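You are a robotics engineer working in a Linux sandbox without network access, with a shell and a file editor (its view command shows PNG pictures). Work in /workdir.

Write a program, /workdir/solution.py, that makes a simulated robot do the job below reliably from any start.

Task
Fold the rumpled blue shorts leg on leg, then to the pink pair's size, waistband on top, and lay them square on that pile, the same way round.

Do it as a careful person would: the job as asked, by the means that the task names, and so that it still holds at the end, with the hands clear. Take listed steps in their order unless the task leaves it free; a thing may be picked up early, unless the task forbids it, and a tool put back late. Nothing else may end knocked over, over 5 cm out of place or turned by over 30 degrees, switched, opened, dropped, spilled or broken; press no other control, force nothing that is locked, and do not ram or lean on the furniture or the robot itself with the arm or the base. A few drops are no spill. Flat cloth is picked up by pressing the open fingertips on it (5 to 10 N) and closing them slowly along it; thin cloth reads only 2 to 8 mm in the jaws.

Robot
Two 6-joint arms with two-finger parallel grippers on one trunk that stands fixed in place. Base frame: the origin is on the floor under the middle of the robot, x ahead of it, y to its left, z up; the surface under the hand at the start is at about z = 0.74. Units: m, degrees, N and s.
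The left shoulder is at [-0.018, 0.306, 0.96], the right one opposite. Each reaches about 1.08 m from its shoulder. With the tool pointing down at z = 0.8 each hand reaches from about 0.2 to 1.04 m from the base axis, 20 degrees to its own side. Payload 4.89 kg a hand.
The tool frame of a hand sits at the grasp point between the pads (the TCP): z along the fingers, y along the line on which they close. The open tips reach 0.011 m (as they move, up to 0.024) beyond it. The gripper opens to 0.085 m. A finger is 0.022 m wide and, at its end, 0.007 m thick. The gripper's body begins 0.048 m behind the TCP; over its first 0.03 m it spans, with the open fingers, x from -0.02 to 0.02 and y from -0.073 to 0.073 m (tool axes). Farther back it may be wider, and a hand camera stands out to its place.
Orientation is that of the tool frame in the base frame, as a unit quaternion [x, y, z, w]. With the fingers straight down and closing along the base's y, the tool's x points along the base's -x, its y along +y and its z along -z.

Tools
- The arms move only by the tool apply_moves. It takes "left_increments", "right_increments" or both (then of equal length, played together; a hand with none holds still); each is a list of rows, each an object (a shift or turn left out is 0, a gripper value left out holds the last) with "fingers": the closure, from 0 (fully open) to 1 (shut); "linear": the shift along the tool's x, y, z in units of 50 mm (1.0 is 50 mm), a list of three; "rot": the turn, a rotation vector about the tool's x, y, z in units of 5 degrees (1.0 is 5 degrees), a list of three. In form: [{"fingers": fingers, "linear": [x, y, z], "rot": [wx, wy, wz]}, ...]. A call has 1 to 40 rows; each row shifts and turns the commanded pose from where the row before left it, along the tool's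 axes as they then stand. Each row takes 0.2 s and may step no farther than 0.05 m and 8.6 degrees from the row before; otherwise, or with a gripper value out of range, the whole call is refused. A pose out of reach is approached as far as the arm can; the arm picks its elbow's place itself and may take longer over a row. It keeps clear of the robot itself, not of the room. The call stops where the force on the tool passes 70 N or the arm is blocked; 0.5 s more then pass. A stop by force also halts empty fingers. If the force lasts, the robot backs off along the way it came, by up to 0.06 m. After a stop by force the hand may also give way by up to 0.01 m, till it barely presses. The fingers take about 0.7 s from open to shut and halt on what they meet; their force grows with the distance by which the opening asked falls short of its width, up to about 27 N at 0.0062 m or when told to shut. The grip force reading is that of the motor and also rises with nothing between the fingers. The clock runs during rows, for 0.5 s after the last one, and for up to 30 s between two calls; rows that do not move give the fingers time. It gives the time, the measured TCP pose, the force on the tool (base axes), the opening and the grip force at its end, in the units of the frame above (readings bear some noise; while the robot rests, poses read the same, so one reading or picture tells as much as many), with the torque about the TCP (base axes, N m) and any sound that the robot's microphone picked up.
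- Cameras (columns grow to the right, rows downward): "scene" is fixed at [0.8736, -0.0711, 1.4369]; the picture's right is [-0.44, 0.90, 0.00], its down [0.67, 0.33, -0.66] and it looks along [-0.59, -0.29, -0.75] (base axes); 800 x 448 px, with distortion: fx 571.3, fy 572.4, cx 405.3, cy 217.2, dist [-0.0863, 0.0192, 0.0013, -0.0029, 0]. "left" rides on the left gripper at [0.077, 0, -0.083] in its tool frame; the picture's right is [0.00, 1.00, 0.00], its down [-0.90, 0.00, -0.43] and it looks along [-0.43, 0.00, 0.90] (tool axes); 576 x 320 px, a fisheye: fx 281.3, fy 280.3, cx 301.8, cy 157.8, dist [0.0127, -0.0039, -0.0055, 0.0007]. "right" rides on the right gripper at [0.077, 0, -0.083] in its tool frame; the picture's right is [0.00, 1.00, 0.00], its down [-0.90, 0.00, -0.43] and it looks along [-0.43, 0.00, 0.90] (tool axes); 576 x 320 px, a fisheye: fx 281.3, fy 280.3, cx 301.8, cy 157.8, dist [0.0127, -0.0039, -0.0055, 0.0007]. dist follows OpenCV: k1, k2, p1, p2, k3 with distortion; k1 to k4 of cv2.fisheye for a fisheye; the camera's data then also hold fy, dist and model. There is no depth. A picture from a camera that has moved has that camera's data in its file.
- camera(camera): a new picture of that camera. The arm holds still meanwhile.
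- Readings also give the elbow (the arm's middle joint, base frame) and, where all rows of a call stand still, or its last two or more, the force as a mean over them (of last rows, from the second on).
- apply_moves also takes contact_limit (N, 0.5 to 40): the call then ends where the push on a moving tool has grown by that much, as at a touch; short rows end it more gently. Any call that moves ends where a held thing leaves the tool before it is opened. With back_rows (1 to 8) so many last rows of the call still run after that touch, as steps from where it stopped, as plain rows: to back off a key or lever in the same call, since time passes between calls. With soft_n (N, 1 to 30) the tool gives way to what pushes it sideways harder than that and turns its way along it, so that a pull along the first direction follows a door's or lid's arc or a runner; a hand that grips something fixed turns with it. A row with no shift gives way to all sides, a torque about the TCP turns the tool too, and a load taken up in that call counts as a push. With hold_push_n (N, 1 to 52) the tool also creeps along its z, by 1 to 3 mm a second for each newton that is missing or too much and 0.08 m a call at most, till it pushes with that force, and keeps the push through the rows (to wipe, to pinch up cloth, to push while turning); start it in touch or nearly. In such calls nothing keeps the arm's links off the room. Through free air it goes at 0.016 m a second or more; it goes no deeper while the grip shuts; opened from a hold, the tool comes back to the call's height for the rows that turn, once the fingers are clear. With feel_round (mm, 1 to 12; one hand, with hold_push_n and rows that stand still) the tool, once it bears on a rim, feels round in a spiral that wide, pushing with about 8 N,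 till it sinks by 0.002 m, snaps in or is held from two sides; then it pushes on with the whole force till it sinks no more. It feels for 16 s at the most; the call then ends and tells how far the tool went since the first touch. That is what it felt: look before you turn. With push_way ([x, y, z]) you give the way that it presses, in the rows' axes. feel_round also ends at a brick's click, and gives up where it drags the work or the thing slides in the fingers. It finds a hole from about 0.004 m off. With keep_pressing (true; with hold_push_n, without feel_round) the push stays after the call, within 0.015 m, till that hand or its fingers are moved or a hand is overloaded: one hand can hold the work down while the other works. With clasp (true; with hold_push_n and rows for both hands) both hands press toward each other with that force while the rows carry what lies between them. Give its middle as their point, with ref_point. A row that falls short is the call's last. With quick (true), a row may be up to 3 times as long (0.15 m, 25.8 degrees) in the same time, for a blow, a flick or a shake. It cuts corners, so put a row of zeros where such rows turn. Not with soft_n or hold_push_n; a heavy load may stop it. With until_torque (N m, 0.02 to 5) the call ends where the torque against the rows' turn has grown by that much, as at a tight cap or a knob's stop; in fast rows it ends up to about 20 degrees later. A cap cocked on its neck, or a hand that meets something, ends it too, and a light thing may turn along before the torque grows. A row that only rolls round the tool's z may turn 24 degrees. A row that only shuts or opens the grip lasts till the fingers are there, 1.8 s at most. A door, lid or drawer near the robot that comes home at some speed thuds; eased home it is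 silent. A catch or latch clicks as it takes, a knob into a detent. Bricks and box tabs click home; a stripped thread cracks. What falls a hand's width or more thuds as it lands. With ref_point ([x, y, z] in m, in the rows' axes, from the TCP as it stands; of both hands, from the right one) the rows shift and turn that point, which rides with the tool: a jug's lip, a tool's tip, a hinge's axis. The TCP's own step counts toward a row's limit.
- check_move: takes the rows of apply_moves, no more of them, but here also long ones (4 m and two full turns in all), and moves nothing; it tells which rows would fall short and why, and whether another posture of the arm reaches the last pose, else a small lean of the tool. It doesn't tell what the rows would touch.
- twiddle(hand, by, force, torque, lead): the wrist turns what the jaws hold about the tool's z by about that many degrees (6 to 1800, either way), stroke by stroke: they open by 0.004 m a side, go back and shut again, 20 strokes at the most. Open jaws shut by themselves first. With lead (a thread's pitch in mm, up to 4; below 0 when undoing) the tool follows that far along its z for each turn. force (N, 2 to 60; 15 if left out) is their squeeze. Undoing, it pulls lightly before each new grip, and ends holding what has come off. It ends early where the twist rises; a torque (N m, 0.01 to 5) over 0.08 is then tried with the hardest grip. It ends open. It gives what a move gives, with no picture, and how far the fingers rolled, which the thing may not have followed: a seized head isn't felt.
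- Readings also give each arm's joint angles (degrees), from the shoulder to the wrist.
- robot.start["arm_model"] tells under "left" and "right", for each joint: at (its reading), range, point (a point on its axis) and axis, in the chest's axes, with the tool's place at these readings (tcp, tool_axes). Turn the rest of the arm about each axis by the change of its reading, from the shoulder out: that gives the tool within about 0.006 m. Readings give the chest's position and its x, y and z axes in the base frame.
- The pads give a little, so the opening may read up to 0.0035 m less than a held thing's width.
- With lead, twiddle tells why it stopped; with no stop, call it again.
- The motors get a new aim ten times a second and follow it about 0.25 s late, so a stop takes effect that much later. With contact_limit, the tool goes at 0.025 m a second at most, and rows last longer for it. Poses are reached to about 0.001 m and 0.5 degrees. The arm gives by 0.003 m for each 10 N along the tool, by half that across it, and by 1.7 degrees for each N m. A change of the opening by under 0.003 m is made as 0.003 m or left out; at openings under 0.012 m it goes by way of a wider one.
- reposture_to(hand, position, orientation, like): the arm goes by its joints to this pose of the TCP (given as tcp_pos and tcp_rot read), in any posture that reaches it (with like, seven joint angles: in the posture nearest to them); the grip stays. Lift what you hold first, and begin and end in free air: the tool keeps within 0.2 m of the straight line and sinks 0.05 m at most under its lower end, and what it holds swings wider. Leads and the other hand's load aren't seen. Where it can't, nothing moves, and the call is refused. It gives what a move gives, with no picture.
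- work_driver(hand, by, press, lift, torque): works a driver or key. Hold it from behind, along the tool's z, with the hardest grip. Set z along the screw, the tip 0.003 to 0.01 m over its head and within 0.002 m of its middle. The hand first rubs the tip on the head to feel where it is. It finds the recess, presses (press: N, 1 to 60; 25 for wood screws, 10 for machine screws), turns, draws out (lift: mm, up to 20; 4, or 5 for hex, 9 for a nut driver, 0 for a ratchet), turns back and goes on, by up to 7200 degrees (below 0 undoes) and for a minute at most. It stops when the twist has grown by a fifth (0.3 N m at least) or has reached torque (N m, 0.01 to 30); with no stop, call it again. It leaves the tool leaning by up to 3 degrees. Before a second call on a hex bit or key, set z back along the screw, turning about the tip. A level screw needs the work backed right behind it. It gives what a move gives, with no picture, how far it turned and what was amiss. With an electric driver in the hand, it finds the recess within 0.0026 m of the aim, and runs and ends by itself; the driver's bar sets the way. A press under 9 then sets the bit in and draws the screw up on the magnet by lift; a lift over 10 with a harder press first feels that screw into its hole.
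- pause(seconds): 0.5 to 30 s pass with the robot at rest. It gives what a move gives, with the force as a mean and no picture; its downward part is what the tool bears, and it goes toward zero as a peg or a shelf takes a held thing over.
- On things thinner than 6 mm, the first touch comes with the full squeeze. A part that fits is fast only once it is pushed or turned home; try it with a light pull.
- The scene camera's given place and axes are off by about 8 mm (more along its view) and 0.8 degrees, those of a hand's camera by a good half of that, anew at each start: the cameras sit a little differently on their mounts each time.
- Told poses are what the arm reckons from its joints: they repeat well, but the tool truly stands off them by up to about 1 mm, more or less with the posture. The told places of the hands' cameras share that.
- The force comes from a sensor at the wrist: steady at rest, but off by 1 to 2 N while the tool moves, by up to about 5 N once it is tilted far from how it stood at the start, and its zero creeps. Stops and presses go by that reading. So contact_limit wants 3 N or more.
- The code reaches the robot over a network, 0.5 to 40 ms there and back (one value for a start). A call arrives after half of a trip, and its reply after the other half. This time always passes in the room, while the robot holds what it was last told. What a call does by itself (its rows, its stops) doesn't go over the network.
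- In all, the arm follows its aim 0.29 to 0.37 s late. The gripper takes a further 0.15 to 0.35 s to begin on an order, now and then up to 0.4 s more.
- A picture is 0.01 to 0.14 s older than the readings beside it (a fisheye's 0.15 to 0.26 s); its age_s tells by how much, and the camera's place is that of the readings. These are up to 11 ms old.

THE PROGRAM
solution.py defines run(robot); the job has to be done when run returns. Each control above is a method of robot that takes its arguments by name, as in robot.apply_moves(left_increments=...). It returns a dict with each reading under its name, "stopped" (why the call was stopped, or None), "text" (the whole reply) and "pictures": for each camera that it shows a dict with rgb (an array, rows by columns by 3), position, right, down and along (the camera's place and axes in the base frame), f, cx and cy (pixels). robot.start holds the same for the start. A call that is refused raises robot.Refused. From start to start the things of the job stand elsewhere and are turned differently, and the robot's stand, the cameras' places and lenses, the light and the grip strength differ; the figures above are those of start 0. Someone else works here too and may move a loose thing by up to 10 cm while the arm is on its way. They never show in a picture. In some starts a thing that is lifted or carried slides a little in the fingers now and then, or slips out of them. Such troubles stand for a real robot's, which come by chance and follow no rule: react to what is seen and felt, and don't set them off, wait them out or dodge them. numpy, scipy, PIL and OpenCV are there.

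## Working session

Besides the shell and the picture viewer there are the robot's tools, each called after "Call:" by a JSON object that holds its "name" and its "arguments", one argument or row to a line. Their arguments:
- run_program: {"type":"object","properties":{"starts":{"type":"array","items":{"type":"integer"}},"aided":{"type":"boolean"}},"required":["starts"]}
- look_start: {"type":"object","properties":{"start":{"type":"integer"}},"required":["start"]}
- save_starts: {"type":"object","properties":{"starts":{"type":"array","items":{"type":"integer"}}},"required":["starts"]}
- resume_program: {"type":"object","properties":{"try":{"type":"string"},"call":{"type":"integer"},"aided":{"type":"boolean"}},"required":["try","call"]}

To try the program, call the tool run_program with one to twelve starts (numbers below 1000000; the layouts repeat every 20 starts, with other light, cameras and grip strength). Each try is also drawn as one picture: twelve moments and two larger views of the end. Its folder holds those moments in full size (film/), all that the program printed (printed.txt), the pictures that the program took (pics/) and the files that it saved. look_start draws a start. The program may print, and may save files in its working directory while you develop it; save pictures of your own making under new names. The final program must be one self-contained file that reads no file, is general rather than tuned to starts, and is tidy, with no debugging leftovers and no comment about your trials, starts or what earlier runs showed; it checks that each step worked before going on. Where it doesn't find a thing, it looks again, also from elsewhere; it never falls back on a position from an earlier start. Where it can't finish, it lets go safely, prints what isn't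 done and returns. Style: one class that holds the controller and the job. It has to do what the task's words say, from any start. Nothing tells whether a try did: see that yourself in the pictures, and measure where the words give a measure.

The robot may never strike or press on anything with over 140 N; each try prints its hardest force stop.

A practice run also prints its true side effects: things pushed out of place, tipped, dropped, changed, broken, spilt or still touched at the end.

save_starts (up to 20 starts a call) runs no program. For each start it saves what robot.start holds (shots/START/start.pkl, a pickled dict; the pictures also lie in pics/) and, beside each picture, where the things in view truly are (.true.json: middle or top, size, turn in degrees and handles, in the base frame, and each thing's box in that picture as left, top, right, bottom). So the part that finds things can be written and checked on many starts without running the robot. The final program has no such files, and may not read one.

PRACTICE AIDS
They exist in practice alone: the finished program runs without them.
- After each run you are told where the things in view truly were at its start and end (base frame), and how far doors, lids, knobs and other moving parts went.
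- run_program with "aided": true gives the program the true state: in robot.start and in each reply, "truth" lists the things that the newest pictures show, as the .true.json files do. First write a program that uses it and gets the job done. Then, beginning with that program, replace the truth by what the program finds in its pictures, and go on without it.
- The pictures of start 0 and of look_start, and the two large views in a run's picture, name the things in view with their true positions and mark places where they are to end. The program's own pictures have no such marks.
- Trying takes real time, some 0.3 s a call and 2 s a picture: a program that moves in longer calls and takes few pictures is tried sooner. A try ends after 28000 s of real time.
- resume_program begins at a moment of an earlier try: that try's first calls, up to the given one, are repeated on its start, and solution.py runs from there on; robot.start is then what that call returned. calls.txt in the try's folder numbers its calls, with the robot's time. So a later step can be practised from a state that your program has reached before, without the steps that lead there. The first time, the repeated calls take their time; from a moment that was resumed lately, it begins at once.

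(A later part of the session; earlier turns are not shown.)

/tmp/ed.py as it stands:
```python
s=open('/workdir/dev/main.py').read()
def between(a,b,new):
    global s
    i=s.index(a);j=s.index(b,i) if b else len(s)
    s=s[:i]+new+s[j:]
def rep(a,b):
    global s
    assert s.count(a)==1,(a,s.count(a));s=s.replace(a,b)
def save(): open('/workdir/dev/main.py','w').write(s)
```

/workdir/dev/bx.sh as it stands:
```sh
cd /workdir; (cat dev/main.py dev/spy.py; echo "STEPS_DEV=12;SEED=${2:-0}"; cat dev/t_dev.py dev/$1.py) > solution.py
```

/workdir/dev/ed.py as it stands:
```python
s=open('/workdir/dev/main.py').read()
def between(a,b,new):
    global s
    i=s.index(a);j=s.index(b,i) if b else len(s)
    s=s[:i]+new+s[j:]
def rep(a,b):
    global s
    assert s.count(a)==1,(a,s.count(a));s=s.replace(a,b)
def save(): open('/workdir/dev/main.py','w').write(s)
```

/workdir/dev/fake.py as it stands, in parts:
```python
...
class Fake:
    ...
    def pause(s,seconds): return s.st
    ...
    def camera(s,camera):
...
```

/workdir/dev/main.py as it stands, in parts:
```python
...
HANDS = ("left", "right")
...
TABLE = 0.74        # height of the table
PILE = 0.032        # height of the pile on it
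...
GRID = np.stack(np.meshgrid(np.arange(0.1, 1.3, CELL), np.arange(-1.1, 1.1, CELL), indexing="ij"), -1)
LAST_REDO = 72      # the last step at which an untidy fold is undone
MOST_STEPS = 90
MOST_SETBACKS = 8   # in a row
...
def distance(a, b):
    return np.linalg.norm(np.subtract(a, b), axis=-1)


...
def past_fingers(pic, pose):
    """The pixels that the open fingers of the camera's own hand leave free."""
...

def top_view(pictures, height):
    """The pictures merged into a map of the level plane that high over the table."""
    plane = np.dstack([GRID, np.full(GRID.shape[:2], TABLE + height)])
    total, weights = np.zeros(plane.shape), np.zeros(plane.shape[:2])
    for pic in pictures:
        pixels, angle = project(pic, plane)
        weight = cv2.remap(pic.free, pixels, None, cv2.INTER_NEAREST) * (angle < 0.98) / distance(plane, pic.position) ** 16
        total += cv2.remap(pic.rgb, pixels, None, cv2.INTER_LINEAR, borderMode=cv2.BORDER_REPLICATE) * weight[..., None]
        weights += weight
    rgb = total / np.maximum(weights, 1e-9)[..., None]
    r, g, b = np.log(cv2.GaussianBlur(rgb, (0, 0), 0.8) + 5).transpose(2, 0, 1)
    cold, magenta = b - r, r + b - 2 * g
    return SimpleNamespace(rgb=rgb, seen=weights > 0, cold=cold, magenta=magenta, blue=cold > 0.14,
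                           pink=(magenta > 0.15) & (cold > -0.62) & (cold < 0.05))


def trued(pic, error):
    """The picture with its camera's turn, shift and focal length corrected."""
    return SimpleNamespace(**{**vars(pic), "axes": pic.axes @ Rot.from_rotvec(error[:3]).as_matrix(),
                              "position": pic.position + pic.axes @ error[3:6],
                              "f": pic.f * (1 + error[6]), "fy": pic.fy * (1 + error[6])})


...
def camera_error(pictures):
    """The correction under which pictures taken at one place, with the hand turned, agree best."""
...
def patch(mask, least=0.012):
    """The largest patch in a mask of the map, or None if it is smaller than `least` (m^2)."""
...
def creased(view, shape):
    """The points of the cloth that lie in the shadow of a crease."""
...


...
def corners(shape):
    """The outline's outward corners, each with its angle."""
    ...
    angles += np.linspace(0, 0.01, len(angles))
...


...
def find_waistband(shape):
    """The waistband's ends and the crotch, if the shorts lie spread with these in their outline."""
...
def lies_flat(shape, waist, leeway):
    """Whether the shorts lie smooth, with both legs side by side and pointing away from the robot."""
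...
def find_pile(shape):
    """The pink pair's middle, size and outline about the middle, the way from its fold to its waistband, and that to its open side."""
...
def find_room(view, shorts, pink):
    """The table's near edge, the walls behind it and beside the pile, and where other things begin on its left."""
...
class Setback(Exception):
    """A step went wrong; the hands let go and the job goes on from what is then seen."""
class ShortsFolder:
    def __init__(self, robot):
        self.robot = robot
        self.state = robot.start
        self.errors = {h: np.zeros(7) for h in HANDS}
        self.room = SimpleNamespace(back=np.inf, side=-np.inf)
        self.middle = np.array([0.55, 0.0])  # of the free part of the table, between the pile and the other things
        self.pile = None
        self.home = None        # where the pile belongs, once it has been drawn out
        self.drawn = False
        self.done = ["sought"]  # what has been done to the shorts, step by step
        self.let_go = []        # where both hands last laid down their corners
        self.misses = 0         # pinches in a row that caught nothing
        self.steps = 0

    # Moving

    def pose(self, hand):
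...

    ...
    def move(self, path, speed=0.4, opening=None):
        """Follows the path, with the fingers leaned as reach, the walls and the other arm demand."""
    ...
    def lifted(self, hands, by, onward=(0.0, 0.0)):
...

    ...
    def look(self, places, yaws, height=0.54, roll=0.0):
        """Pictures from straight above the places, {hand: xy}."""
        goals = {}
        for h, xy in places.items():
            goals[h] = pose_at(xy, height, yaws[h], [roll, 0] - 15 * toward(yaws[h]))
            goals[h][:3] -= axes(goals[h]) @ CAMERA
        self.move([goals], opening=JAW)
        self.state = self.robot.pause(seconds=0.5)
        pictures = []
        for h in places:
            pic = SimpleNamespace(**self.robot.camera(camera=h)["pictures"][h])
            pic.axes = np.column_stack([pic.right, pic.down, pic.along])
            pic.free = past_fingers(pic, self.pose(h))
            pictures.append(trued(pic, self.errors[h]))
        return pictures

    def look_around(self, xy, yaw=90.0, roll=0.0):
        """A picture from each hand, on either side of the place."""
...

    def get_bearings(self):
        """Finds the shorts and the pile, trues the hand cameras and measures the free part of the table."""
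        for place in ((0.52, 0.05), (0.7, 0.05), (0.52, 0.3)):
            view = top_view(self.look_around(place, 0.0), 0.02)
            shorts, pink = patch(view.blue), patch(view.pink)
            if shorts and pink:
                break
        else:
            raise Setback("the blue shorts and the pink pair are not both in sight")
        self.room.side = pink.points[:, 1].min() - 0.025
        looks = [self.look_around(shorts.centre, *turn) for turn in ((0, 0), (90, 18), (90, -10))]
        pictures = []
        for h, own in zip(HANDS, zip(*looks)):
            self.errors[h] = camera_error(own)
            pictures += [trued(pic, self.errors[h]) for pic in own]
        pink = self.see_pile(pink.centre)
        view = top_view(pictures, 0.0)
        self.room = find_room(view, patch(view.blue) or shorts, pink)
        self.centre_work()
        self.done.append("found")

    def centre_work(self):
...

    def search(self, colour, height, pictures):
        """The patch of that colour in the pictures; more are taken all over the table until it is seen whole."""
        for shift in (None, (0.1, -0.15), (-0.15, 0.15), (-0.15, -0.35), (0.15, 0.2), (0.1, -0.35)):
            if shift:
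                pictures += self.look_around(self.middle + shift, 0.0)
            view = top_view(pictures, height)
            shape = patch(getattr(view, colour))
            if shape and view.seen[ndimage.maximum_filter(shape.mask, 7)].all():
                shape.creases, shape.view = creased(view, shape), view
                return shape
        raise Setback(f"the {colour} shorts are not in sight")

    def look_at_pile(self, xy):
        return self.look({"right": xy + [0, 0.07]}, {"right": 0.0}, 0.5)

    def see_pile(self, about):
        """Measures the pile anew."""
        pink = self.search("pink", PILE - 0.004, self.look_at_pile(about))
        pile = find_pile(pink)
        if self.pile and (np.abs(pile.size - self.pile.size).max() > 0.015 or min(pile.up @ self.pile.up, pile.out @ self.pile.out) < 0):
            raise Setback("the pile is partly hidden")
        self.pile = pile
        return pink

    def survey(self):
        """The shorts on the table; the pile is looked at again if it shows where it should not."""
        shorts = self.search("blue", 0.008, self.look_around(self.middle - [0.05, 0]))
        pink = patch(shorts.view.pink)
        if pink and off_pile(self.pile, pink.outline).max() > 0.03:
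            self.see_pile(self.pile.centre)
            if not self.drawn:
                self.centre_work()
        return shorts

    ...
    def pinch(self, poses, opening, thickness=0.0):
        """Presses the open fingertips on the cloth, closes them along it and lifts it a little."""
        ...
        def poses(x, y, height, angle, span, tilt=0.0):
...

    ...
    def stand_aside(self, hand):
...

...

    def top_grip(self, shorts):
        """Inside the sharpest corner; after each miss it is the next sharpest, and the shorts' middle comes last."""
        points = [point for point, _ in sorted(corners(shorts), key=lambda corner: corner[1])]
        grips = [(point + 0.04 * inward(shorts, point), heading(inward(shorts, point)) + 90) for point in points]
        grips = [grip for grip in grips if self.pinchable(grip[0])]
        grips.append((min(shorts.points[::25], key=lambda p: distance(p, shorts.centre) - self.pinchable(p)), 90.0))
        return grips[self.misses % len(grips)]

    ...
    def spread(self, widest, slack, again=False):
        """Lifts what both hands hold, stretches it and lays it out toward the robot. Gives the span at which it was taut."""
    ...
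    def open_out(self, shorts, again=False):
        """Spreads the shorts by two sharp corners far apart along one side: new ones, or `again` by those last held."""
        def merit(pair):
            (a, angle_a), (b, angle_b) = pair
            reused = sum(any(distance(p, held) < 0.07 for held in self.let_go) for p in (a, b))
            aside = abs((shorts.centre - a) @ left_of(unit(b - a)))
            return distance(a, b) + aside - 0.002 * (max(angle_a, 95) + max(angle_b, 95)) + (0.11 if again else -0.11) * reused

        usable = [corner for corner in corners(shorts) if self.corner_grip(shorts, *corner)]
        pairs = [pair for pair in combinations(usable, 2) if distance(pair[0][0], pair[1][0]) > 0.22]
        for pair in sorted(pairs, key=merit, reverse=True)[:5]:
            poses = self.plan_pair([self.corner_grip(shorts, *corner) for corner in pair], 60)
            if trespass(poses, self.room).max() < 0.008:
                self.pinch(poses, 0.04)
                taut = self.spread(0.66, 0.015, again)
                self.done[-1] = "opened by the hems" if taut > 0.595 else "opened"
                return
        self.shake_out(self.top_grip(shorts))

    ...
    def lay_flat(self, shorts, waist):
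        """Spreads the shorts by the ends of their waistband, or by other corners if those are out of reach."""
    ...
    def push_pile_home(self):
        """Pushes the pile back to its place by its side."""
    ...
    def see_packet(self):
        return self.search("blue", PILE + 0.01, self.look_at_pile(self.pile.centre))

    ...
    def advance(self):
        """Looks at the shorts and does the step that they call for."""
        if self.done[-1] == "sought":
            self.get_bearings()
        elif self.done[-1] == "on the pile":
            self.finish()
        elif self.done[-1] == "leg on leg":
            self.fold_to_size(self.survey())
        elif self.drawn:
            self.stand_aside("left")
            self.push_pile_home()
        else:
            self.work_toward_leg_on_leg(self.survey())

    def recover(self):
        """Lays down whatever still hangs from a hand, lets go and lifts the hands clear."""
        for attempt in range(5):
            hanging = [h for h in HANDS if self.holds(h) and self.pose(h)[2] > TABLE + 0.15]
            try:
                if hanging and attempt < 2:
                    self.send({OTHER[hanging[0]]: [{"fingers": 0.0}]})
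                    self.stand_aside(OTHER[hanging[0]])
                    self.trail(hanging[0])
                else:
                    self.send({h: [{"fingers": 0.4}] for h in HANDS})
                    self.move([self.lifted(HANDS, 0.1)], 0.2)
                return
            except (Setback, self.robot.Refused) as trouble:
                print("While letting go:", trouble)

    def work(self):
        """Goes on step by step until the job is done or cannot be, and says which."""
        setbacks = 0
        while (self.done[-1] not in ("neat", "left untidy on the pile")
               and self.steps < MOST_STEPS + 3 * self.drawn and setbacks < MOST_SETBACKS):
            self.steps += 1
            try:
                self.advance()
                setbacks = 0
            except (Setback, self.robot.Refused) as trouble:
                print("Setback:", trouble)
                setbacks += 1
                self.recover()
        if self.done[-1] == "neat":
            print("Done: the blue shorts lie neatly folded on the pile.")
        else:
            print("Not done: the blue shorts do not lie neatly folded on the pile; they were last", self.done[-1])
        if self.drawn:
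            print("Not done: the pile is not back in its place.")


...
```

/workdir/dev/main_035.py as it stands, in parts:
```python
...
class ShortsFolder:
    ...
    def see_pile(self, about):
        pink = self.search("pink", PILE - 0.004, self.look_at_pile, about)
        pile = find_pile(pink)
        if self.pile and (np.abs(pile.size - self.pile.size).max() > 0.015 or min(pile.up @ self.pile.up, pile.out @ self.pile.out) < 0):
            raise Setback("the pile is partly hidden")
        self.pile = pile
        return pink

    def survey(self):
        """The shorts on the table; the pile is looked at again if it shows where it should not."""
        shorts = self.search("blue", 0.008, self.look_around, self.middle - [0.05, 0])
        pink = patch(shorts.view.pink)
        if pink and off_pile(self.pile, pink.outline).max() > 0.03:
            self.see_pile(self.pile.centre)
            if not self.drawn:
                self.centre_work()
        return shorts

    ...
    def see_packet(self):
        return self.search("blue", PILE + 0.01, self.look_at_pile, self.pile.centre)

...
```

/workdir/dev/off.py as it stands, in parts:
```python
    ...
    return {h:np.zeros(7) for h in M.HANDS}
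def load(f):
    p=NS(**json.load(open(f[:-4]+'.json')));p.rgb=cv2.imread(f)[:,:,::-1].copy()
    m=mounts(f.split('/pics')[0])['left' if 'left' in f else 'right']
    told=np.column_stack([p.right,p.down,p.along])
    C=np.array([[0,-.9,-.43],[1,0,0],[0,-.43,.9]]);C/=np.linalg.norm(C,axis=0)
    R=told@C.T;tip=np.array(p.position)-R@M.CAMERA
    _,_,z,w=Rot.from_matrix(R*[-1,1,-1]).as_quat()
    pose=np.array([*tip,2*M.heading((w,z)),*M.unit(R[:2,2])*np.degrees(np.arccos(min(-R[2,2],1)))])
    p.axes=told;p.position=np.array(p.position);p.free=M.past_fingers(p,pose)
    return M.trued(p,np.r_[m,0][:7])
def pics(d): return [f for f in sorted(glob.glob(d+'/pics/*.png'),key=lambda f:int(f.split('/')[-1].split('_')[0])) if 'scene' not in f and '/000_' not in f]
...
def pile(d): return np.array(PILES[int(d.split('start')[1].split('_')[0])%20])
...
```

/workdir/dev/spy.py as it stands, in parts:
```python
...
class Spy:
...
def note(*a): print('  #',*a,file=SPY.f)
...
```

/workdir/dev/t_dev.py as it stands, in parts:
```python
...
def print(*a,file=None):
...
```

View /workdir/dev/m1.png

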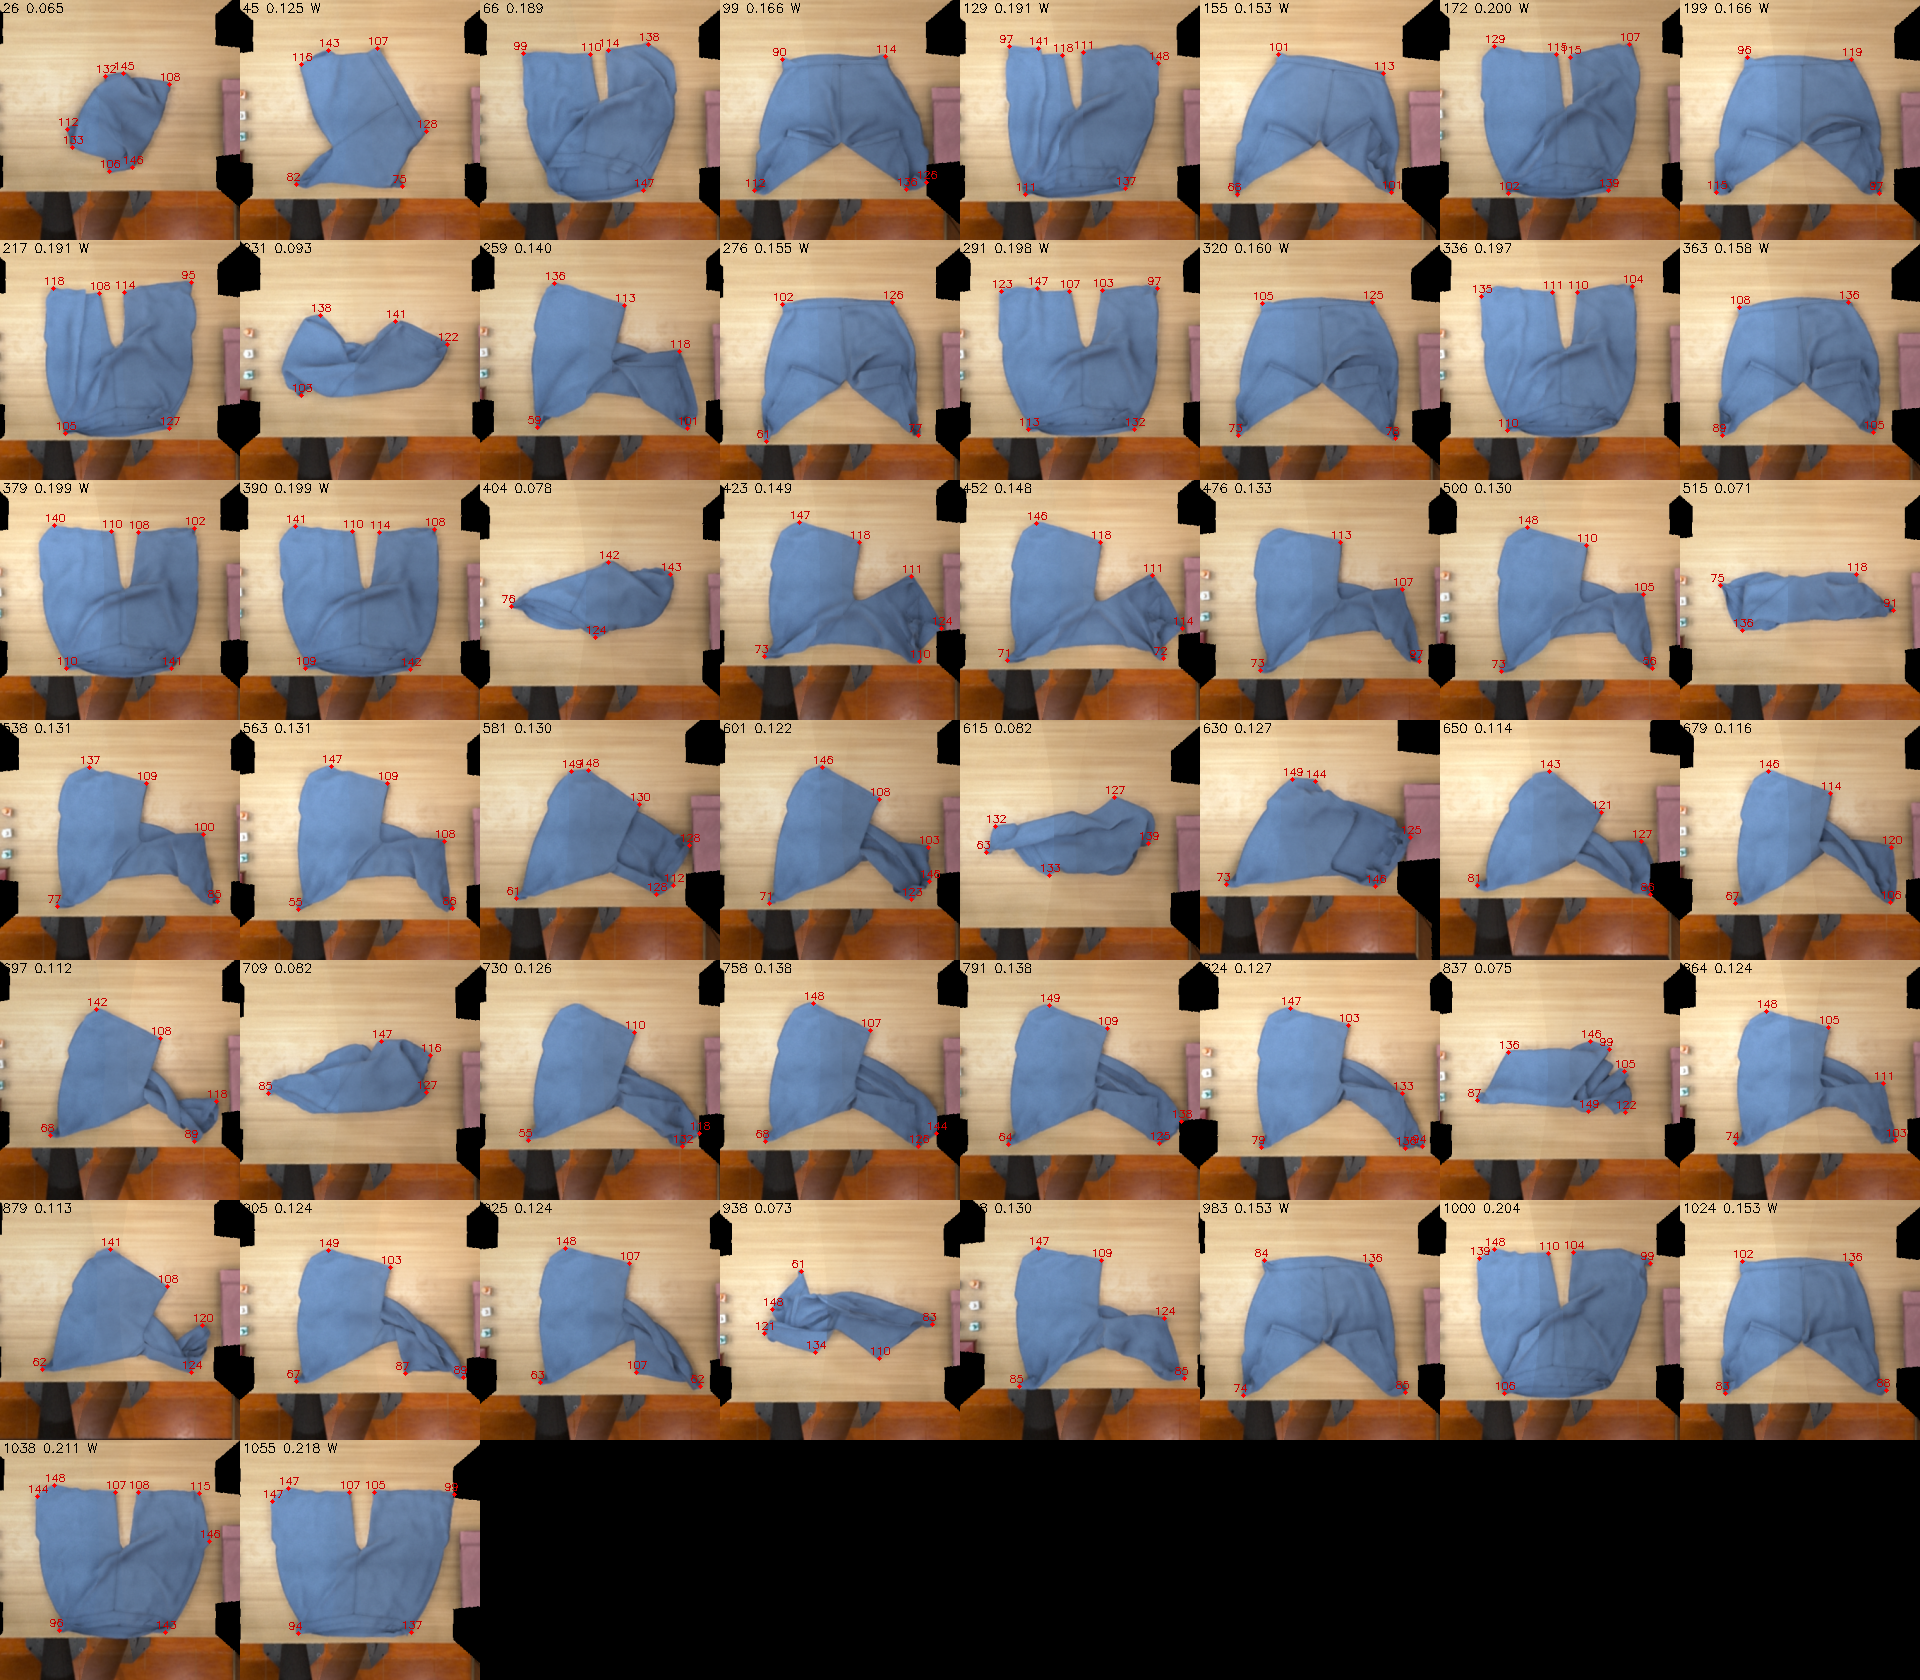

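```bash
cd /workdir && python3 - <<'E'
exec(open('/workdir/dev/ed.py').read())
rep("LAST_REDO = 72 ","LAST_REDO = 50 ")
rep("MOST_STEPS = 90","MOST_STEPS = 66")
rep('''LAST_REDO = 50''','''WOOD = ((-0.5, -0.16), (-0.35, -0.09))  # least and most tint of the table
LAST_REDO = 50''')
rep('''def top_view(pictures, height):''','''def tint(rgb):
    """How cold and how magenta colours are, whatever their brightness."""
    r, g, b = np.moveaxis(np.log(rgb + 5.0), -1, 0)
    return b - r, r + b - 2 * g


def white_balance(pic):
    """The gains for red, green and blue under which the table, the brighter half of the picture, looks like wood."""
    found = np.median(tint(pic.rgb[pic.rgb[..., 1] >= np.median(pic.rgb[pic.free > 0, 1])]), 1)
    cold, magenta = found - np.clip(found, *WOOD)
    return np.exp([(cold - magenta) / 2, 0.0, -(cold + magenta) / 2])


def top_view(pictures, height):''')
rep('''borderMode=cv2.BORDER_REPLICATE) * weight[..., None]''','''borderMode=cv2.BORDER_REPLICATE) * pic.gains * weight[..., None]''')
rep('''    r, g, b = np.log(cv2.GaussianBlur(rgb, (0, 0), 0.8) + 5).transpose(2, 0, 1)
    cold, magenta = b - r, r + b - 2 * g
''','''    cold, magenta = tint(cv2.GaussianBlur(rgb, (0, 0), 0.8))
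''')
rep('''        self.errors = {h: np.zeros(7) for h in HANDS}
''','''        self.errors = {h: np.zeros(7) for h in HANDS}
        self.gains = {}
''')
rep('''            pic.free = past_fingers(pic, self.pose(h))
''','''            pic.free = past_fingers(pic, self.pose(h))
            pic.gains = self.gains.setdefault(h, white_balance(pic))
''')
rep("shorts, pink = patch(view.blue), patch(view.pink)\n","shorts, pink = patch(view.blue), patch(view.pink, 0.03)\n")
between("    def search(self, colour","    def look_at_pile",'''    def search(self, colour, height, look, xy):
        """The patch of that colour, sought at the place, around it and then all over the table until it is seen whole."""
        near = [(look, xy + shift) for shift in ((0, 0), (-0.05, -0.05), (0.04, 0.05))]
        wide = [(self.look_around, self.middle + shift) for shift in ((-0.12, -0.2), (-0.12, 0.2))]
        pictures = []
        for glance, place in near + wide:
            pictures += glance(place)
            view = top_view(pictures, height)
            shape = patch(getattr(view, colour), 0.025)
            if shape and view.seen[ndimage.maximum_filter(shape.mask, 7)].all():
                shape.creases, shape.view = creased(view, shape), view
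                return shape
        raise Setback(f"the {colour} shorts are not in sight")

''')
rep('self.search("pink", PILE - 0.004, self.look_at_pile(about))','self.search("pink", PILE - 0.004, self.look_at_pile, about)')
rep('self.search("blue", 0.008, self.look_around(self.middle - [0.05, 0]))','self.search("blue", 0.008, self.look_around, self.middle - [0.05, 0])')
rep('self.search("blue", PILE + 0.01, self.look_at_pile(self.pile.centre))','self.search("blue", PILE + 0.01, self.look_at_pile, self.pile.centre)')
rep('''                    self.move([self.lifted(HANDS, 0.1)], 0.2)
''','''                    if any(self.pose(h)[2] < TABLE + 0.3 for h in HANDS):
                        self.move([self.lifted(HANDS, 0.1)], 0.2)
''')
rep("# where both hands last laid down their corners","# where both hands last laid down their corners, once for each time in a row they held them")
rep('''    def top_grip(self, shorts):
        """Inside the sharpest corner; after each miss it is the next sharpest, and the shorts' middle comes last."""
        points = [point for point, _ in sorted(corners(shorts), key=lambda corner: corner[1])]
''','''    def times_held(self, point):
        return sum(distance(point, held) < 0.07 for held in self.let_go)

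    def top_grip(self, shorts):
        """Inside the sharpest fresh corner; after each miss it is the next one, and the shorts' middle comes last."""
        points = [point for point, _ in sorted(corners(shorts), key=lambda corner: corner[1] + 40 * self.times_held(corner[0]))]
''')
rep('''            reused = sum(any(distance(p, held) < 0.07 for held in self.let_go) for p in (a, b))
''','''            reused = (self.times_held(a) + self.times_held(b)) ** 1.4
''')
rep('''                self.pinch(poses, 0.04)
                taut = self.spread(0.66, 0.015, again)
''','''                times = [1 + self.times_held(poses[h][:2]) for h in HANDS]
                self.pinch(poses, 0.04)
                taut = self.spread(0.66, 0.015, again)
                self.let_go = np.repeat(self.let_go, times, 0)
''')
save()
E
sed -i "s|    return M.trued(p,np.r_\[m,0\]\[:7\])|    p.gains=gains(f) if not raw else np.ones(3)\n    return M.trued(p,np.r_[m,0][:7])\n_G={}\ndef gains(f):\n    d=f.split('/pics')[0];h='left' if 'left' in f else 'right'\n    if (d,h) not in _G: _G[d,h]=M.white_balance(load([g for g in pics(d) if h in g][0],True))\n    return _G[d,h]|; s|^def load(f):|def load(f,raw=False):|" dev/off.py
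sed -n '/def search/,/def see_pile/p' dev/main.py; cat dev/resume_tail.py; cat dev/spy.py; grep -n camera runs/044_start2011/calls.txt | sed -n 10,20p | tr '\n' ' '
cat > /tmp/h.py <<'E'
import sys;sys.path.insert(0,'/workdir/dev')
import off
from off import *
off.mounts=lambda d:{h:np.zeros(7) for h in M.HANDS}
P=pics('runs/044_start2011');L=[load(f) for f in P[:9]]
err={h:M.camera_error(L[2+j:8:2]) for j,h in enumerate(M.HANDS)}
pc=[M.trued(p,err[M.HANDS[i%2]]) for i,p in enumerate(L[2:8])]
pink=M.patch(M.top_view([M.trued(L[8],err['right'])],.028).pink);pl=M.find_pile(pink);v=M.top_view(pc,0)
print({h:e.round(5).tolist() for h,e in err.items()});print(M.find_room(v,M.patch(v.blue),pink));print(pl.centre,pl.size,pl.up,pl.out,off._G)
E
python3 /tmp/h.py
```

```text
    def search(self, colour, height, look, xy):
        """The patch of that colour, sought at the place, around it and then all over the table until it is seen whole."""
        near = [(look, xy + shift) for shift in ((0, 0), (-0.05, -0.05), (0.04, 0.05))]
        wide = [(self.look_around, self.middle + shift) for shift in ((-0.12, -0.2), (-0.12, 0.2))]
        pictures = []
        for glance, place in near + wide:
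            pictures += glance(place)
            view = top_view(pictures, height)
            shape = patch(getattr(view, colour), 0.025)
            if shape and view.seen[ndimage.maximum_filter(shape.mask, 7)].all():
                shape.creases, shape.view = creased(view, shape), view
                return shape
        raise Setback(f"the {colour} shorts are not in sight")

    def look_at_pile(self, xy):
        return self.look({"right": xy + [0, 0.07]}, {"right": 0.0}, 0.5)

    def see_pile(self, about):
PILE={(0.8736,-0.0711):(.522,-.766),(0.9984,0.2357):(.722,-.466),(0.0342,1.0954):(.422,-.366)}
def run(robot):
    robot=Spy(robot);j=Job(robot)
    j.state=robot.pause(seconds=.5)
    px,py=PILE[tuple(robot.camera(camera='scene')['pictures']['scene']['position'][:2].tolist())]
    j.near,j.mid=px-.21,py+.50
    j.job()

# ======== development only
import time as _t, traceback as _tb
class Spy:
    def __init__(s,robot):
        s.r=robot;s.start=robot.start;s.Refused=robot.Refused;s.n=0;s.t0=_t.time();s.f=open('log.txt','w',buffering=1);s.truth=None;s.things={};s.t=0
        s.tr(robot.start);global SPY;SPY=s
    def tr(s,st):
        for o in st.get('truth') or []:
            s.things[o['name']]=o
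            if o['name']=='blue shorts':
                s.truth=o;print('    T',o.get('own_corners'),o.get('neck'),o.get('lies_open'),'top',o.get('top_z'),o.get('corners'),file=s.f)
    def __getattr__(s,name):
        def call(**k):
            st=getattr(s.r,name)(**k);s.n+=1;s.t=st.get('time',s.t)
            o={a:(len(b) if a.endswith('ments') else b) for a,b in k.items() if b is not False}
            o=' '.join(f"{a.replace('_increments','')}={b}" for a,b in o.items())
            extra=[l[:200] for l in st['text'].split('\n') if any(w in l for w in('reach','stopped','sound','short','slip','clear','heard','meet')) and not l.startswith('tru')]
            if name=='camera': print(f'[{s.n}] camera {o}',file=s.f)
            else: print(f"[{s.n} t={s.t:.0f} r={_t.time()-s.t0:.0f}] {o}",*[f"| {h[0]} {np.round(st[h+'_tcp_pos'],3).tolist()} F{st[h+'_ft_force']} w{st[h+'_grip_width']*1000:.1f} g{st[h+'_grip_force']:.0f}" for h in HANDS if h+'_increments' in k],*['!!'+e for e in extra],file=s.f)
            s.tr(st);return st
        return call
def note(*a): print('  #',*a,file=SPY.f)
_tv=top_view
def top_view(p,h):
    global VIEW;VIEW=_tv(p,h);return VIEW
def show(job,tag,shape=None,pts=(),lines=(),box=None):
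    v=VIEW;im=np.clip(v.rgb*(170/max(np.percentile(v.rgb[...,1][v.seen],85),1)),0,255).astype(np.uint8)[::-1,::-1,::-1].copy()
    H,W=im.shape[:2];px=lambda p:(int(round(W-1-(p[1]-GRID[0,0,1])/CELL)),int(round(H-1-(p[0]-GRID[0,0,0])/CELL)))
    if shape:
        for p in shape.outline[::4]: im[px(p)[::-1]]=(255,255,255)
    for l in lines: cv2.polylines(im,[np.array([px(p) for p in l])],True,(0,255,255),1)
    t=SPY.truth
    if t and 'own_corners' in t:
        for n,p in zip(['H','H','W','W','n'],t['own_corners']+[t['neck']]): cv2.circle(im,px(p),2,(0,0,255),-1);cv2.putText(im,n,px(p),0,.4,(0,0,255),1)
    for p in pts: cv2.circle(im,px(p),4,(0,255,0),1)
    c,r=box or (job.middle,.37);a,b=px(c+r);n=int(2*r/CELL)
    im=np.pad(im,((200,200),(200,200),(0,0)))[b+200:b+200+n,a+200:a+200+n].copy()
    cv2.putText(im,f'{SPY.n} {tag}',(3,n-5),0,.45,(0,255,255),1)
    cv2.imwrite(f'v{SPY.n:03d}_{tag.split()[0]}.png',im)
STARTS= [(0.5545, -0.0814), (0.5577, 0.0542), (0.5438, 0.1358), (0.56, 0.0202), (0.5437, 0.1365), (0.4737, 0.0186), (0.5667, 0.3462), (0.537, 0.1614), (0.6899, 0.2535), (0.6615, 0.2617), (0.5109, 0.2304), (0.5601, 0.0247), (0.5593, 0.254), (0.649, 0.2517), (0.5972, 0.0573), (0.6639, 0.2889), (0.4735, -0.0262), (0.5506, 0.105), (0.5186, 0.2129), (0.5595, -0.0428)]
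22:22 23.0 s camera 23:23 23.0 s camera 36:36 58.3 s camera 37:37 58.4 s camera 52:52 94.8 s camera 53:53 94.8 s camera 79:79 146.9 s camera 80:80 147.0 s camera 83:83 150.7 s camera 84:84 150.7 s camera 87:87 154.8 s camera {'left': [0.00254, -0.00328, 0.00117, 0.00126, -4e-05, -0.00186, -0.00028], 'right': [-0.00026, -0.00317, 0.00047, 0.00151, -0.00145, -0.00059, 0.00107]}
namespace(near=np.float64(0.3480000000000002), back=np.float64(1.036000000000001), left=np.float64(0.19800000000000106), side=np.float64(-0.8369999999999999))
[ 0.57300001 -0.65999997] [0.27000001 0.30399996] [ 1.000000e+00 -6.123234e-17] [-6.123234e-17 -1.000000e+00] {('runs/044_start2011', 'left'): array([1.00361755, 1.        , 0.99537106]), ('runs/044_start2011', 'right'): array([1., 1., 1.])}
```

```bash
cd /workdir && python3 - <<'E'
exec(open('/workdir/dev/ed.py').read())
rep('''        self.steps = 0

''','''        self.setbacks = 0       # steps in a row that went wrong
        self.steps = 0

''')
rep('''            self.get_bearings()
        elif self.done[-1] == "on the pile":''','''            self.get_bearings()
        elif self.drawn and (self.setbacks > 3 or self.done[-1] not in ("leg on leg", "on the pile")):
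            self.stand_aside("left")
            self.push_pile_home()
        elif self.done[-1] == "on the pile":''')
rep('''        elif self.drawn:
            self.stand_aside("left")
            self.push_pile_home()
''','')
rep('''        setbacks = 0
        while''','''        while''')
rep("and setbacks < MOST_SETBACKS","and self.setbacks < MOST_SETBACKS")
rep("                setbacks = 0\n","                self.setbacks = 0\n")
rep("                setbacks += 1\n","                self.setbacks += 1\n")
save()
E
cat > dev/x7.py <<'E'
class Exp(Dev):
    mode=0
    def tension(j):
        t=super().tension()
        if j.mode and j.pose('left')[2]>1.2:
            sp=distance(j.pose('left')[:2],j.pose('right')[:2]);note('span %.3f T %.1f'%(sp,t))
            if t>2.2 and j.mode==1: j.snap();j.mode=2
            if t>=THR and j.mode==2: j.snap();j.mode=3
            return t*2.2/THR
        return t
    def snap(j):
        ims=[cv2.resize(j.robot.camera(camera=c)['pictures'][c]['rgb'][...,::-1],(576,320)) for c in ('left','right','scene')]
        cv2.imwrite(f's{SPY.n:03d}.png',np.hstack(ims));note({h:j.pose(h).round(3).tolist() for h in HANDS})
    def pinch(j,poses,*a):
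        note('pinch',{h:p.round(3).tolist() for h,p in poses.items()});super().pinch(poses,*a)
THR=7
def run(robot):
    global JOB
    robot=Spy(robot);j=JOB=Exp(robot);j.state=robot.pause(seconds=.5)
    j.errors={h:np.array(e) for h,e in {'left': [0.00254, -0.00328, 0.00117, 0.00126, -4e-05, -0.00186, -0.00028], 'right': [-0.00026, -0.00317, 0.00047, 0.00151, -0.00145, -0.00059, 0.00107]}.items()}
    j.gains={h:np.ones(3) for h in HANDS};j.room=SimpleNamespace(near=.348,back=1.036,left=.198,side=-.837)
    j.pile=SimpleNamespace(centre=np.array([.573,-.66]),size=np.array([.27,.304]),up=np.array([1.,0]),out=np.array([0,-1.]));j.centre_work();j.done+=['found','opened by the hems']
    try:
        for i in range(2):
            s=j.survey();w=find_waistband(s);note('empty',j.state['left_ft_force'],j.state['right_ft_force'])
            if not w or lies_flat(s,w,1.1): return
            j.mode=1;j.lay_flat(s,w);j.mode=0
        j.survey()
    except Exception: note(_tb.format_exc())
E
sh dev/bx.sh x7
```

```text
(no output)
```

Call:
{"name": "resume_program", "arguments": {
  "try": "044_start2011",
  "call": 78,
  "aided": true
}}

```text
start 2011: the program ran to its end; ended at 233 s after 55 calls; force stops 0; side effects: none; picture: runs/045_start2011/film.png
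truly, at the start (base frame, m): blue shorts middle [0.576, -0.175, 0.762], its own corners (two of the hem, then the upper outer ends) [[0.568, -0.193, 0.741], [0.632, -0.099, 0.741], [0.497, -0.167, 0.778], [0.676, -0.146, 0.741]], the middle of its top edge [0.624, -0.132, 0.741], 28% lying open; folded pink shorts middle [0.572, -0.666, 0.764], turned -89.0 degrees; folded grey shorts middle [0.554, -0.681, 0.748], turned -91.0 degrees; teal miniature middle [0.555, 0.207, 0.768], turned -86.0 degrees; white miniature middle [0.619, 0.207, 0.768], turned -84.0 degrees; orange miniature middle [0.683, 0.207, 0.768], turned -95.0 degrees; purple miniature middle [0.555, 0.271, 0.768], turned -91.0 degrees; red miniature middle [0.619, 0.271, 0.768], turned -89.0 degrees; ribboned lid middle [0.452, 0.27, 0.769], turned 0.0 degrees; blue miniature middle [0.683, 0.271, 0.768], turned -87.0 degrees; yellow miniature middle [0.555, 0.335, 0.768], turned -96.0 degrees; pink miniature middle [0.619, 0.335, 0.768], turned -94.0 degrees
truly, at the end (base frame, m): blue shorts middle [0.611, -0.196, 0.747], its own corners (two of the hem, then the upper outer ends) [[0.825, -0.396, 0.742], [0.857, 0.013, 0.742], [0.394, -0.004, 0.764], [0.406, -0.307, 0.759]], the middle of its top edge [0.376, -0.197, 0.743], 82% lying open; white miniature middle [0.619, 0.207, 0.768], turned -84.0 degrees; orange miniature middle [0.683, 0.207, 0.768], turned -95.0 degrees; teal miniature middle [0.555, 0.207, 0.768], turned -86.0 degrees
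```

```bash
cd /workdir && grep -vE "camera|^    T" runs/045_start2011/log.txt | cut -c1-210; python3 - <<'E'
import cv2,glob,numpy as np
S=[cv2.imread(f) for f in sorted(glob.glob('runs/045_start2011/s0*.png'))]
V=[cv2.resize(cv2.imread(f),(576,576)) for f in sorted(glob.glob('runs/045_start2011/v0*.png'))]
while len(V)<3: V.append(V[0]*0)
cv2.imwrite('dev/m1.png',np.vstack([np.hstack(V)]+S))
E
```

```text
[1 t=148 r=1] seconds=0.5
[2 t=149 r=1] left=1 right=1 quick=True | l [0.643, 0.078, 1.18] F[0.3, 0.9, 0.0] w85.3 g0 | r [0.642, -0.388, 1.18] F[-1.0, -0.9, -0.5] w85.3 g0
[3 t=150 r=2] seconds=0.5
[6 t=152 r=6] left=1 right=1 quick=True | l [0.592, 0.028, 1.18] F[0.1, 0.9, -0.6] w85.3 g0 | r [0.592, -0.436, 1.18] F[-0.4, -0.7, -0.3] w85.3 g0
[7 t=153 r=6] seconds=0.5
  # STATE opened by the hems -> waist t 153 area 0.166 creases 64 [133, 138, 148, 112, 90, 113] [0.32  0.272 0.007] BACK
  # empty [0.5, 0.7, -0.7] [0.0, -0.7, -0.6]
  # pinch {'left': [0.791, -0.062, 0.743, -88.568, 0.0, -0.0], 'right': [0.797, -0.338, 0.743, -88.568, 0.0, -0.0]}
[10 t=159 r=15] left=15 right=15 quick=True | l [0.79, -0.061, 0.864] F[0.3, -0.2, 0.0] w40.0 g0 | r [0.798, -0.338, 0.865] F[-0.1, -0.2, 0.5] w40.3 g0
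[11 t=160 r=20] left=5 right=5 | l [0.791, -0.062, 0.766] F[0.9, -0.1, 1.0] w40.0 g0 | r [0.797, -0.338, 0.767] F[-0.4, -0.5, 2.8] w40.3 g0
[12 t=162 r=28] left=4 right=4 hold_push_n=7 | l [0.791, -0.062, 0.765] F[0.2, 0.6, 6.6] w40.3 g1 | r [0.798, -0.338, 0.766] F[-1.0, -0.2, 6.4] w40.9 g1
[13 t=172 r=82] left=15 right=15 | l [0.79, -0.063, 0.782] F[-0.1, -0.6, -1.1] w4.3 g33 | r [0.797, -0.338, 0.784] F[0.1, 1.0, -1.0] w4.3 g3
[14 t=173 r=90] right=2 | r [0.797, -0.338, 0.784] F[-0.2, 0.7, -0.7] w3.2 g33
[15 t=178 r=114] left=18 right=18 | l [0.546, -0.035, 1.294] F[0.1, -0.7, -1.5] w4.3 g33 | r [0.543, -0.309, 1.293] F[0.4, 0.3, -1.8] w3.2 g33
  # span 0.274 T 0.5
[16 t=179 r=117] left=1 right=1 | l [0.543, -0.031, 1.293] F[0.4, -1.0, -1.3] w4.3 g33 | r [0.544, -0.308, 1.292] F[0.5, 0.8, -1.3] w3.2 g32
  # span 0.277 T 0.9
[17 t=180 r=120] left=1 right=1 | l [0.543, -0.03, 1.293] F[0.2, -4.6, -1.6] w4.3 g33 | r [0.542, -0.311, 1.293] F[-0.2, 4.4, -1.4] w3.2 g33
  # span 0.281 T 4.5
  # {'left': [0.543, -0.03, 1.27, -89.676, 0.082, -0.405], 'right': [0.542, -0.311, 1.27, -89.919, 0.081, -0.081]}
[21 t=181 r=127] left=1 right=1 | l [0.543, -0.027, 1.293] F[0.4, -12.3, -2.1] w4.3 g33 | r [0.543, -0.313, 1.293] F[-0.3, 12.1, -1.7] w3.2 g33
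  # span 0.286 T 12.2
  # {'left': [0.543, -0.027, 1.27, -90.324, 0.161, -0.325], 'right': [0.543, -0.313, 1.27, -90.324, 0.001, 0.486]}
  # span 0.286 T 12.2
[25 t=184 r=151] left=10 right=10 quick=True | l [0.407, -0.023, 0.779] F[0.6, -23.3, 0.8] w4.3 g33 | r [0.407, -0.316, 0.776] F[0.0, 22.8, 0.6] w3.2 g33
[26 t=185 r=155] left=1 right=1 | l [0.407, -0.026, 0.777] F[0.7, -7.1, 2.5] w4.3 g33 | r [0.407, -0.312, 0.775] F[0.0, 7.0, 0.1] w3.2 g33
[27 t=189 r=168] left=1 right=1 | l [0.407, -0.028, 0.779] F[0.1, 0.0, -0.6] w44.7 g0 | r [0.406, -0.311, 0.776] F[0.1, 0.1, -0.3] w45.2 g0
[28 t=190 r=173] left=3 right=3 | l [0.407, -0.025, 0.876] F[-0.1, -0.3, -0.6] w44.7 g0 | r [0.407, -0.314, 0.875] F[-0.1, 0.4, -0.8] w45.2 g0
  # taut 0.288
[29 t=194 r=180] left=15 right=15 quick=True | l [0.642, 0.078, 1.179] F[0.0, 0.9, -0.6] w84.7 g0 | r [0.642, -0.388, 1.18] F[-0.3, -0.5, -1.0] w85.3 g0
[30 t=195 r=182] seconds=0.5
  # STATE laid flat -> waist t 195 area 0.194 creases 71 [140, 112, 113, 100, 99] [0.313 0.269 0.011] BACK
  # empty [-0.3, 0.8, -0.8] [-0.5, -0.2, -0.7]
  # pinch {'left': [0.386, -0.031, 0.743, -84.872, 0.0, -0.0], 'right': [0.41, -0.299, 0.743, -84.872, 0.0, -0.0]}
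[33 t=200 r=190] left=12 right=12 quick=True | l [0.386, -0.033, 0.866] F[0.5, -0.3, -0.2] w40.0 g0 | r [0.411, -0.297, 0.865] F[0.7, 0.1, 0.2] w40.3 g0
[34 t=202 r=193] left=5 right=5 | l [0.386, -0.031, 0.766] F[0.2, -0.2, 0.3] w40.0 g0 | r [0.411, -0.3, 0.766] F[-0.3, 0.2, 1.6] w40.3 g0
[35 t=203 r=198] left=4 right=4 hold_push_n=7 | l [0.387, -0.031, 0.764] F[0.3, 0.4, 7.5] w40.3 g1 | r [0.411, -0.3, 0.765] F[-0.7, 0.1, 5.3] w40.9 g1
[36 t=212 r=234] left=15 right=15 | l [0.386, -0.03, 0.782] F[-0.1, -0.8, -1.0] w4.3 g6 | r [0.41, -0.299, 0.784] F[-0.1, 1.0, -0.9] w6.1 g10
[37 t=214 r=245] left=2 right=2 | l [0.386, -0.031, 0.782] F[0.1, -1.0, -0.5] w3.2 g33 | r [0.411, -0.299, 0.784] F[0.1, 1.0, -0.9] w4.9 g33
[38 t=218 r=264] left=18 right=18 | l [0.542, -0.04, 1.294] F[-0.1, -0.5, -1.4] w3.2 g33 | r [0.543, -0.304, 1.293] F[0.0, 0.3, -1.6] w4.9 g32
  # span 0.263 T 0.4
[39 t=219 r=268] left=1 right=1 | l [0.543, -0.034, 1.292] F[-0.2, -1.2, -1.3] w3.2 g33 | r [0.543, -0.305, 1.293] F[-0.1, 0.9, -1.8] w4.9 g33
  # span 0.271 T 1.1
[40 t=220 r=272] left=1 right=1 | l [0.543, -0.032, 1.292] F[0.4, -3.4, -1.5] w3.2 g33 | r [0.543, -0.308, 1.293] F[-0.3, 3.4, -1.5] w4.9 g32
  # span 0.276 T 3.4
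  # {'left': [0.543, -0.032, 1.27, -89.595, -0.242, -0.406], 'right': [0.543, -0.308, 1.27, -90.0, 0.243, 0.405]}
[44 t=221 r=279] left=1 right=1 | l [0.542, -0.029, 1.294] F[0.2, -9.1, -1.9] w3.2 g33 | r [0.542, -0.311, 1.293] F[-0.3, 9.5, -1.7] w4.9 g32
  # span 0.282 T 9.3
  # {'left': [0.542, -0.029, 1.271, -89.595, -0.08, -0.243], 'right': [0.542, -0.311, 1.27, -90.162, -0.08, 0.405]}
  # span 0.282 T 9.3
[48 t=225 r=299] left=10 right=10 quick=True | l [0.411, -0.026, 0.776] F[0.3, -16.7, -0.8] w3.2 g33 | r [0.408, -0.314, 0.776] F[1.1, 16.3, 0.1] w4.9 g33
[49 t=226 r=302] left=1 right=1 | l [0.411, -0.029, 0.775] F[0.3, -4.1, 0.0] w3.2 g32 | r [0.408, -0.31, 0.776] F[0.7, 3.0, -0.1] w4.9 g33
[50 t=227 r=308] left=1 right=1 | l [0.411, -0.029, 0.774] F[0.1, -0.3, -0.2] w44.7 g0 | r [0.409, -0.311, 0.776] F[-0.3, 0.1, 0.0] w44.7 g0
[51 t=228 r=312] left=3 right=3 | l [0.411, -0.029, 0.875] F[0.2, -0.5, -0.2] w44.7 g0 | r [0.409, -0.311, 0.875] F[0.0, 0.5, -0.3] w44.7 g0
  # taut 0.283
[52 t=232 r=314] left=15 right=15 quick=True | l [0.642, 0.077, 1.18] F[-0.2, 0.5, -0.9] w84.7 g0 | r [0.643, -0.388, 1.179] F[-0.9, -0.2, -0.7] w84.7 g0
[53 t=233 r=314] seconds=0.5
  # STATE laid flat -> waist t 233 area 0.196 creases 65 [95, 141, 121, 115, 99, 101] [0.33  0.274 0.008] FRONT
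```

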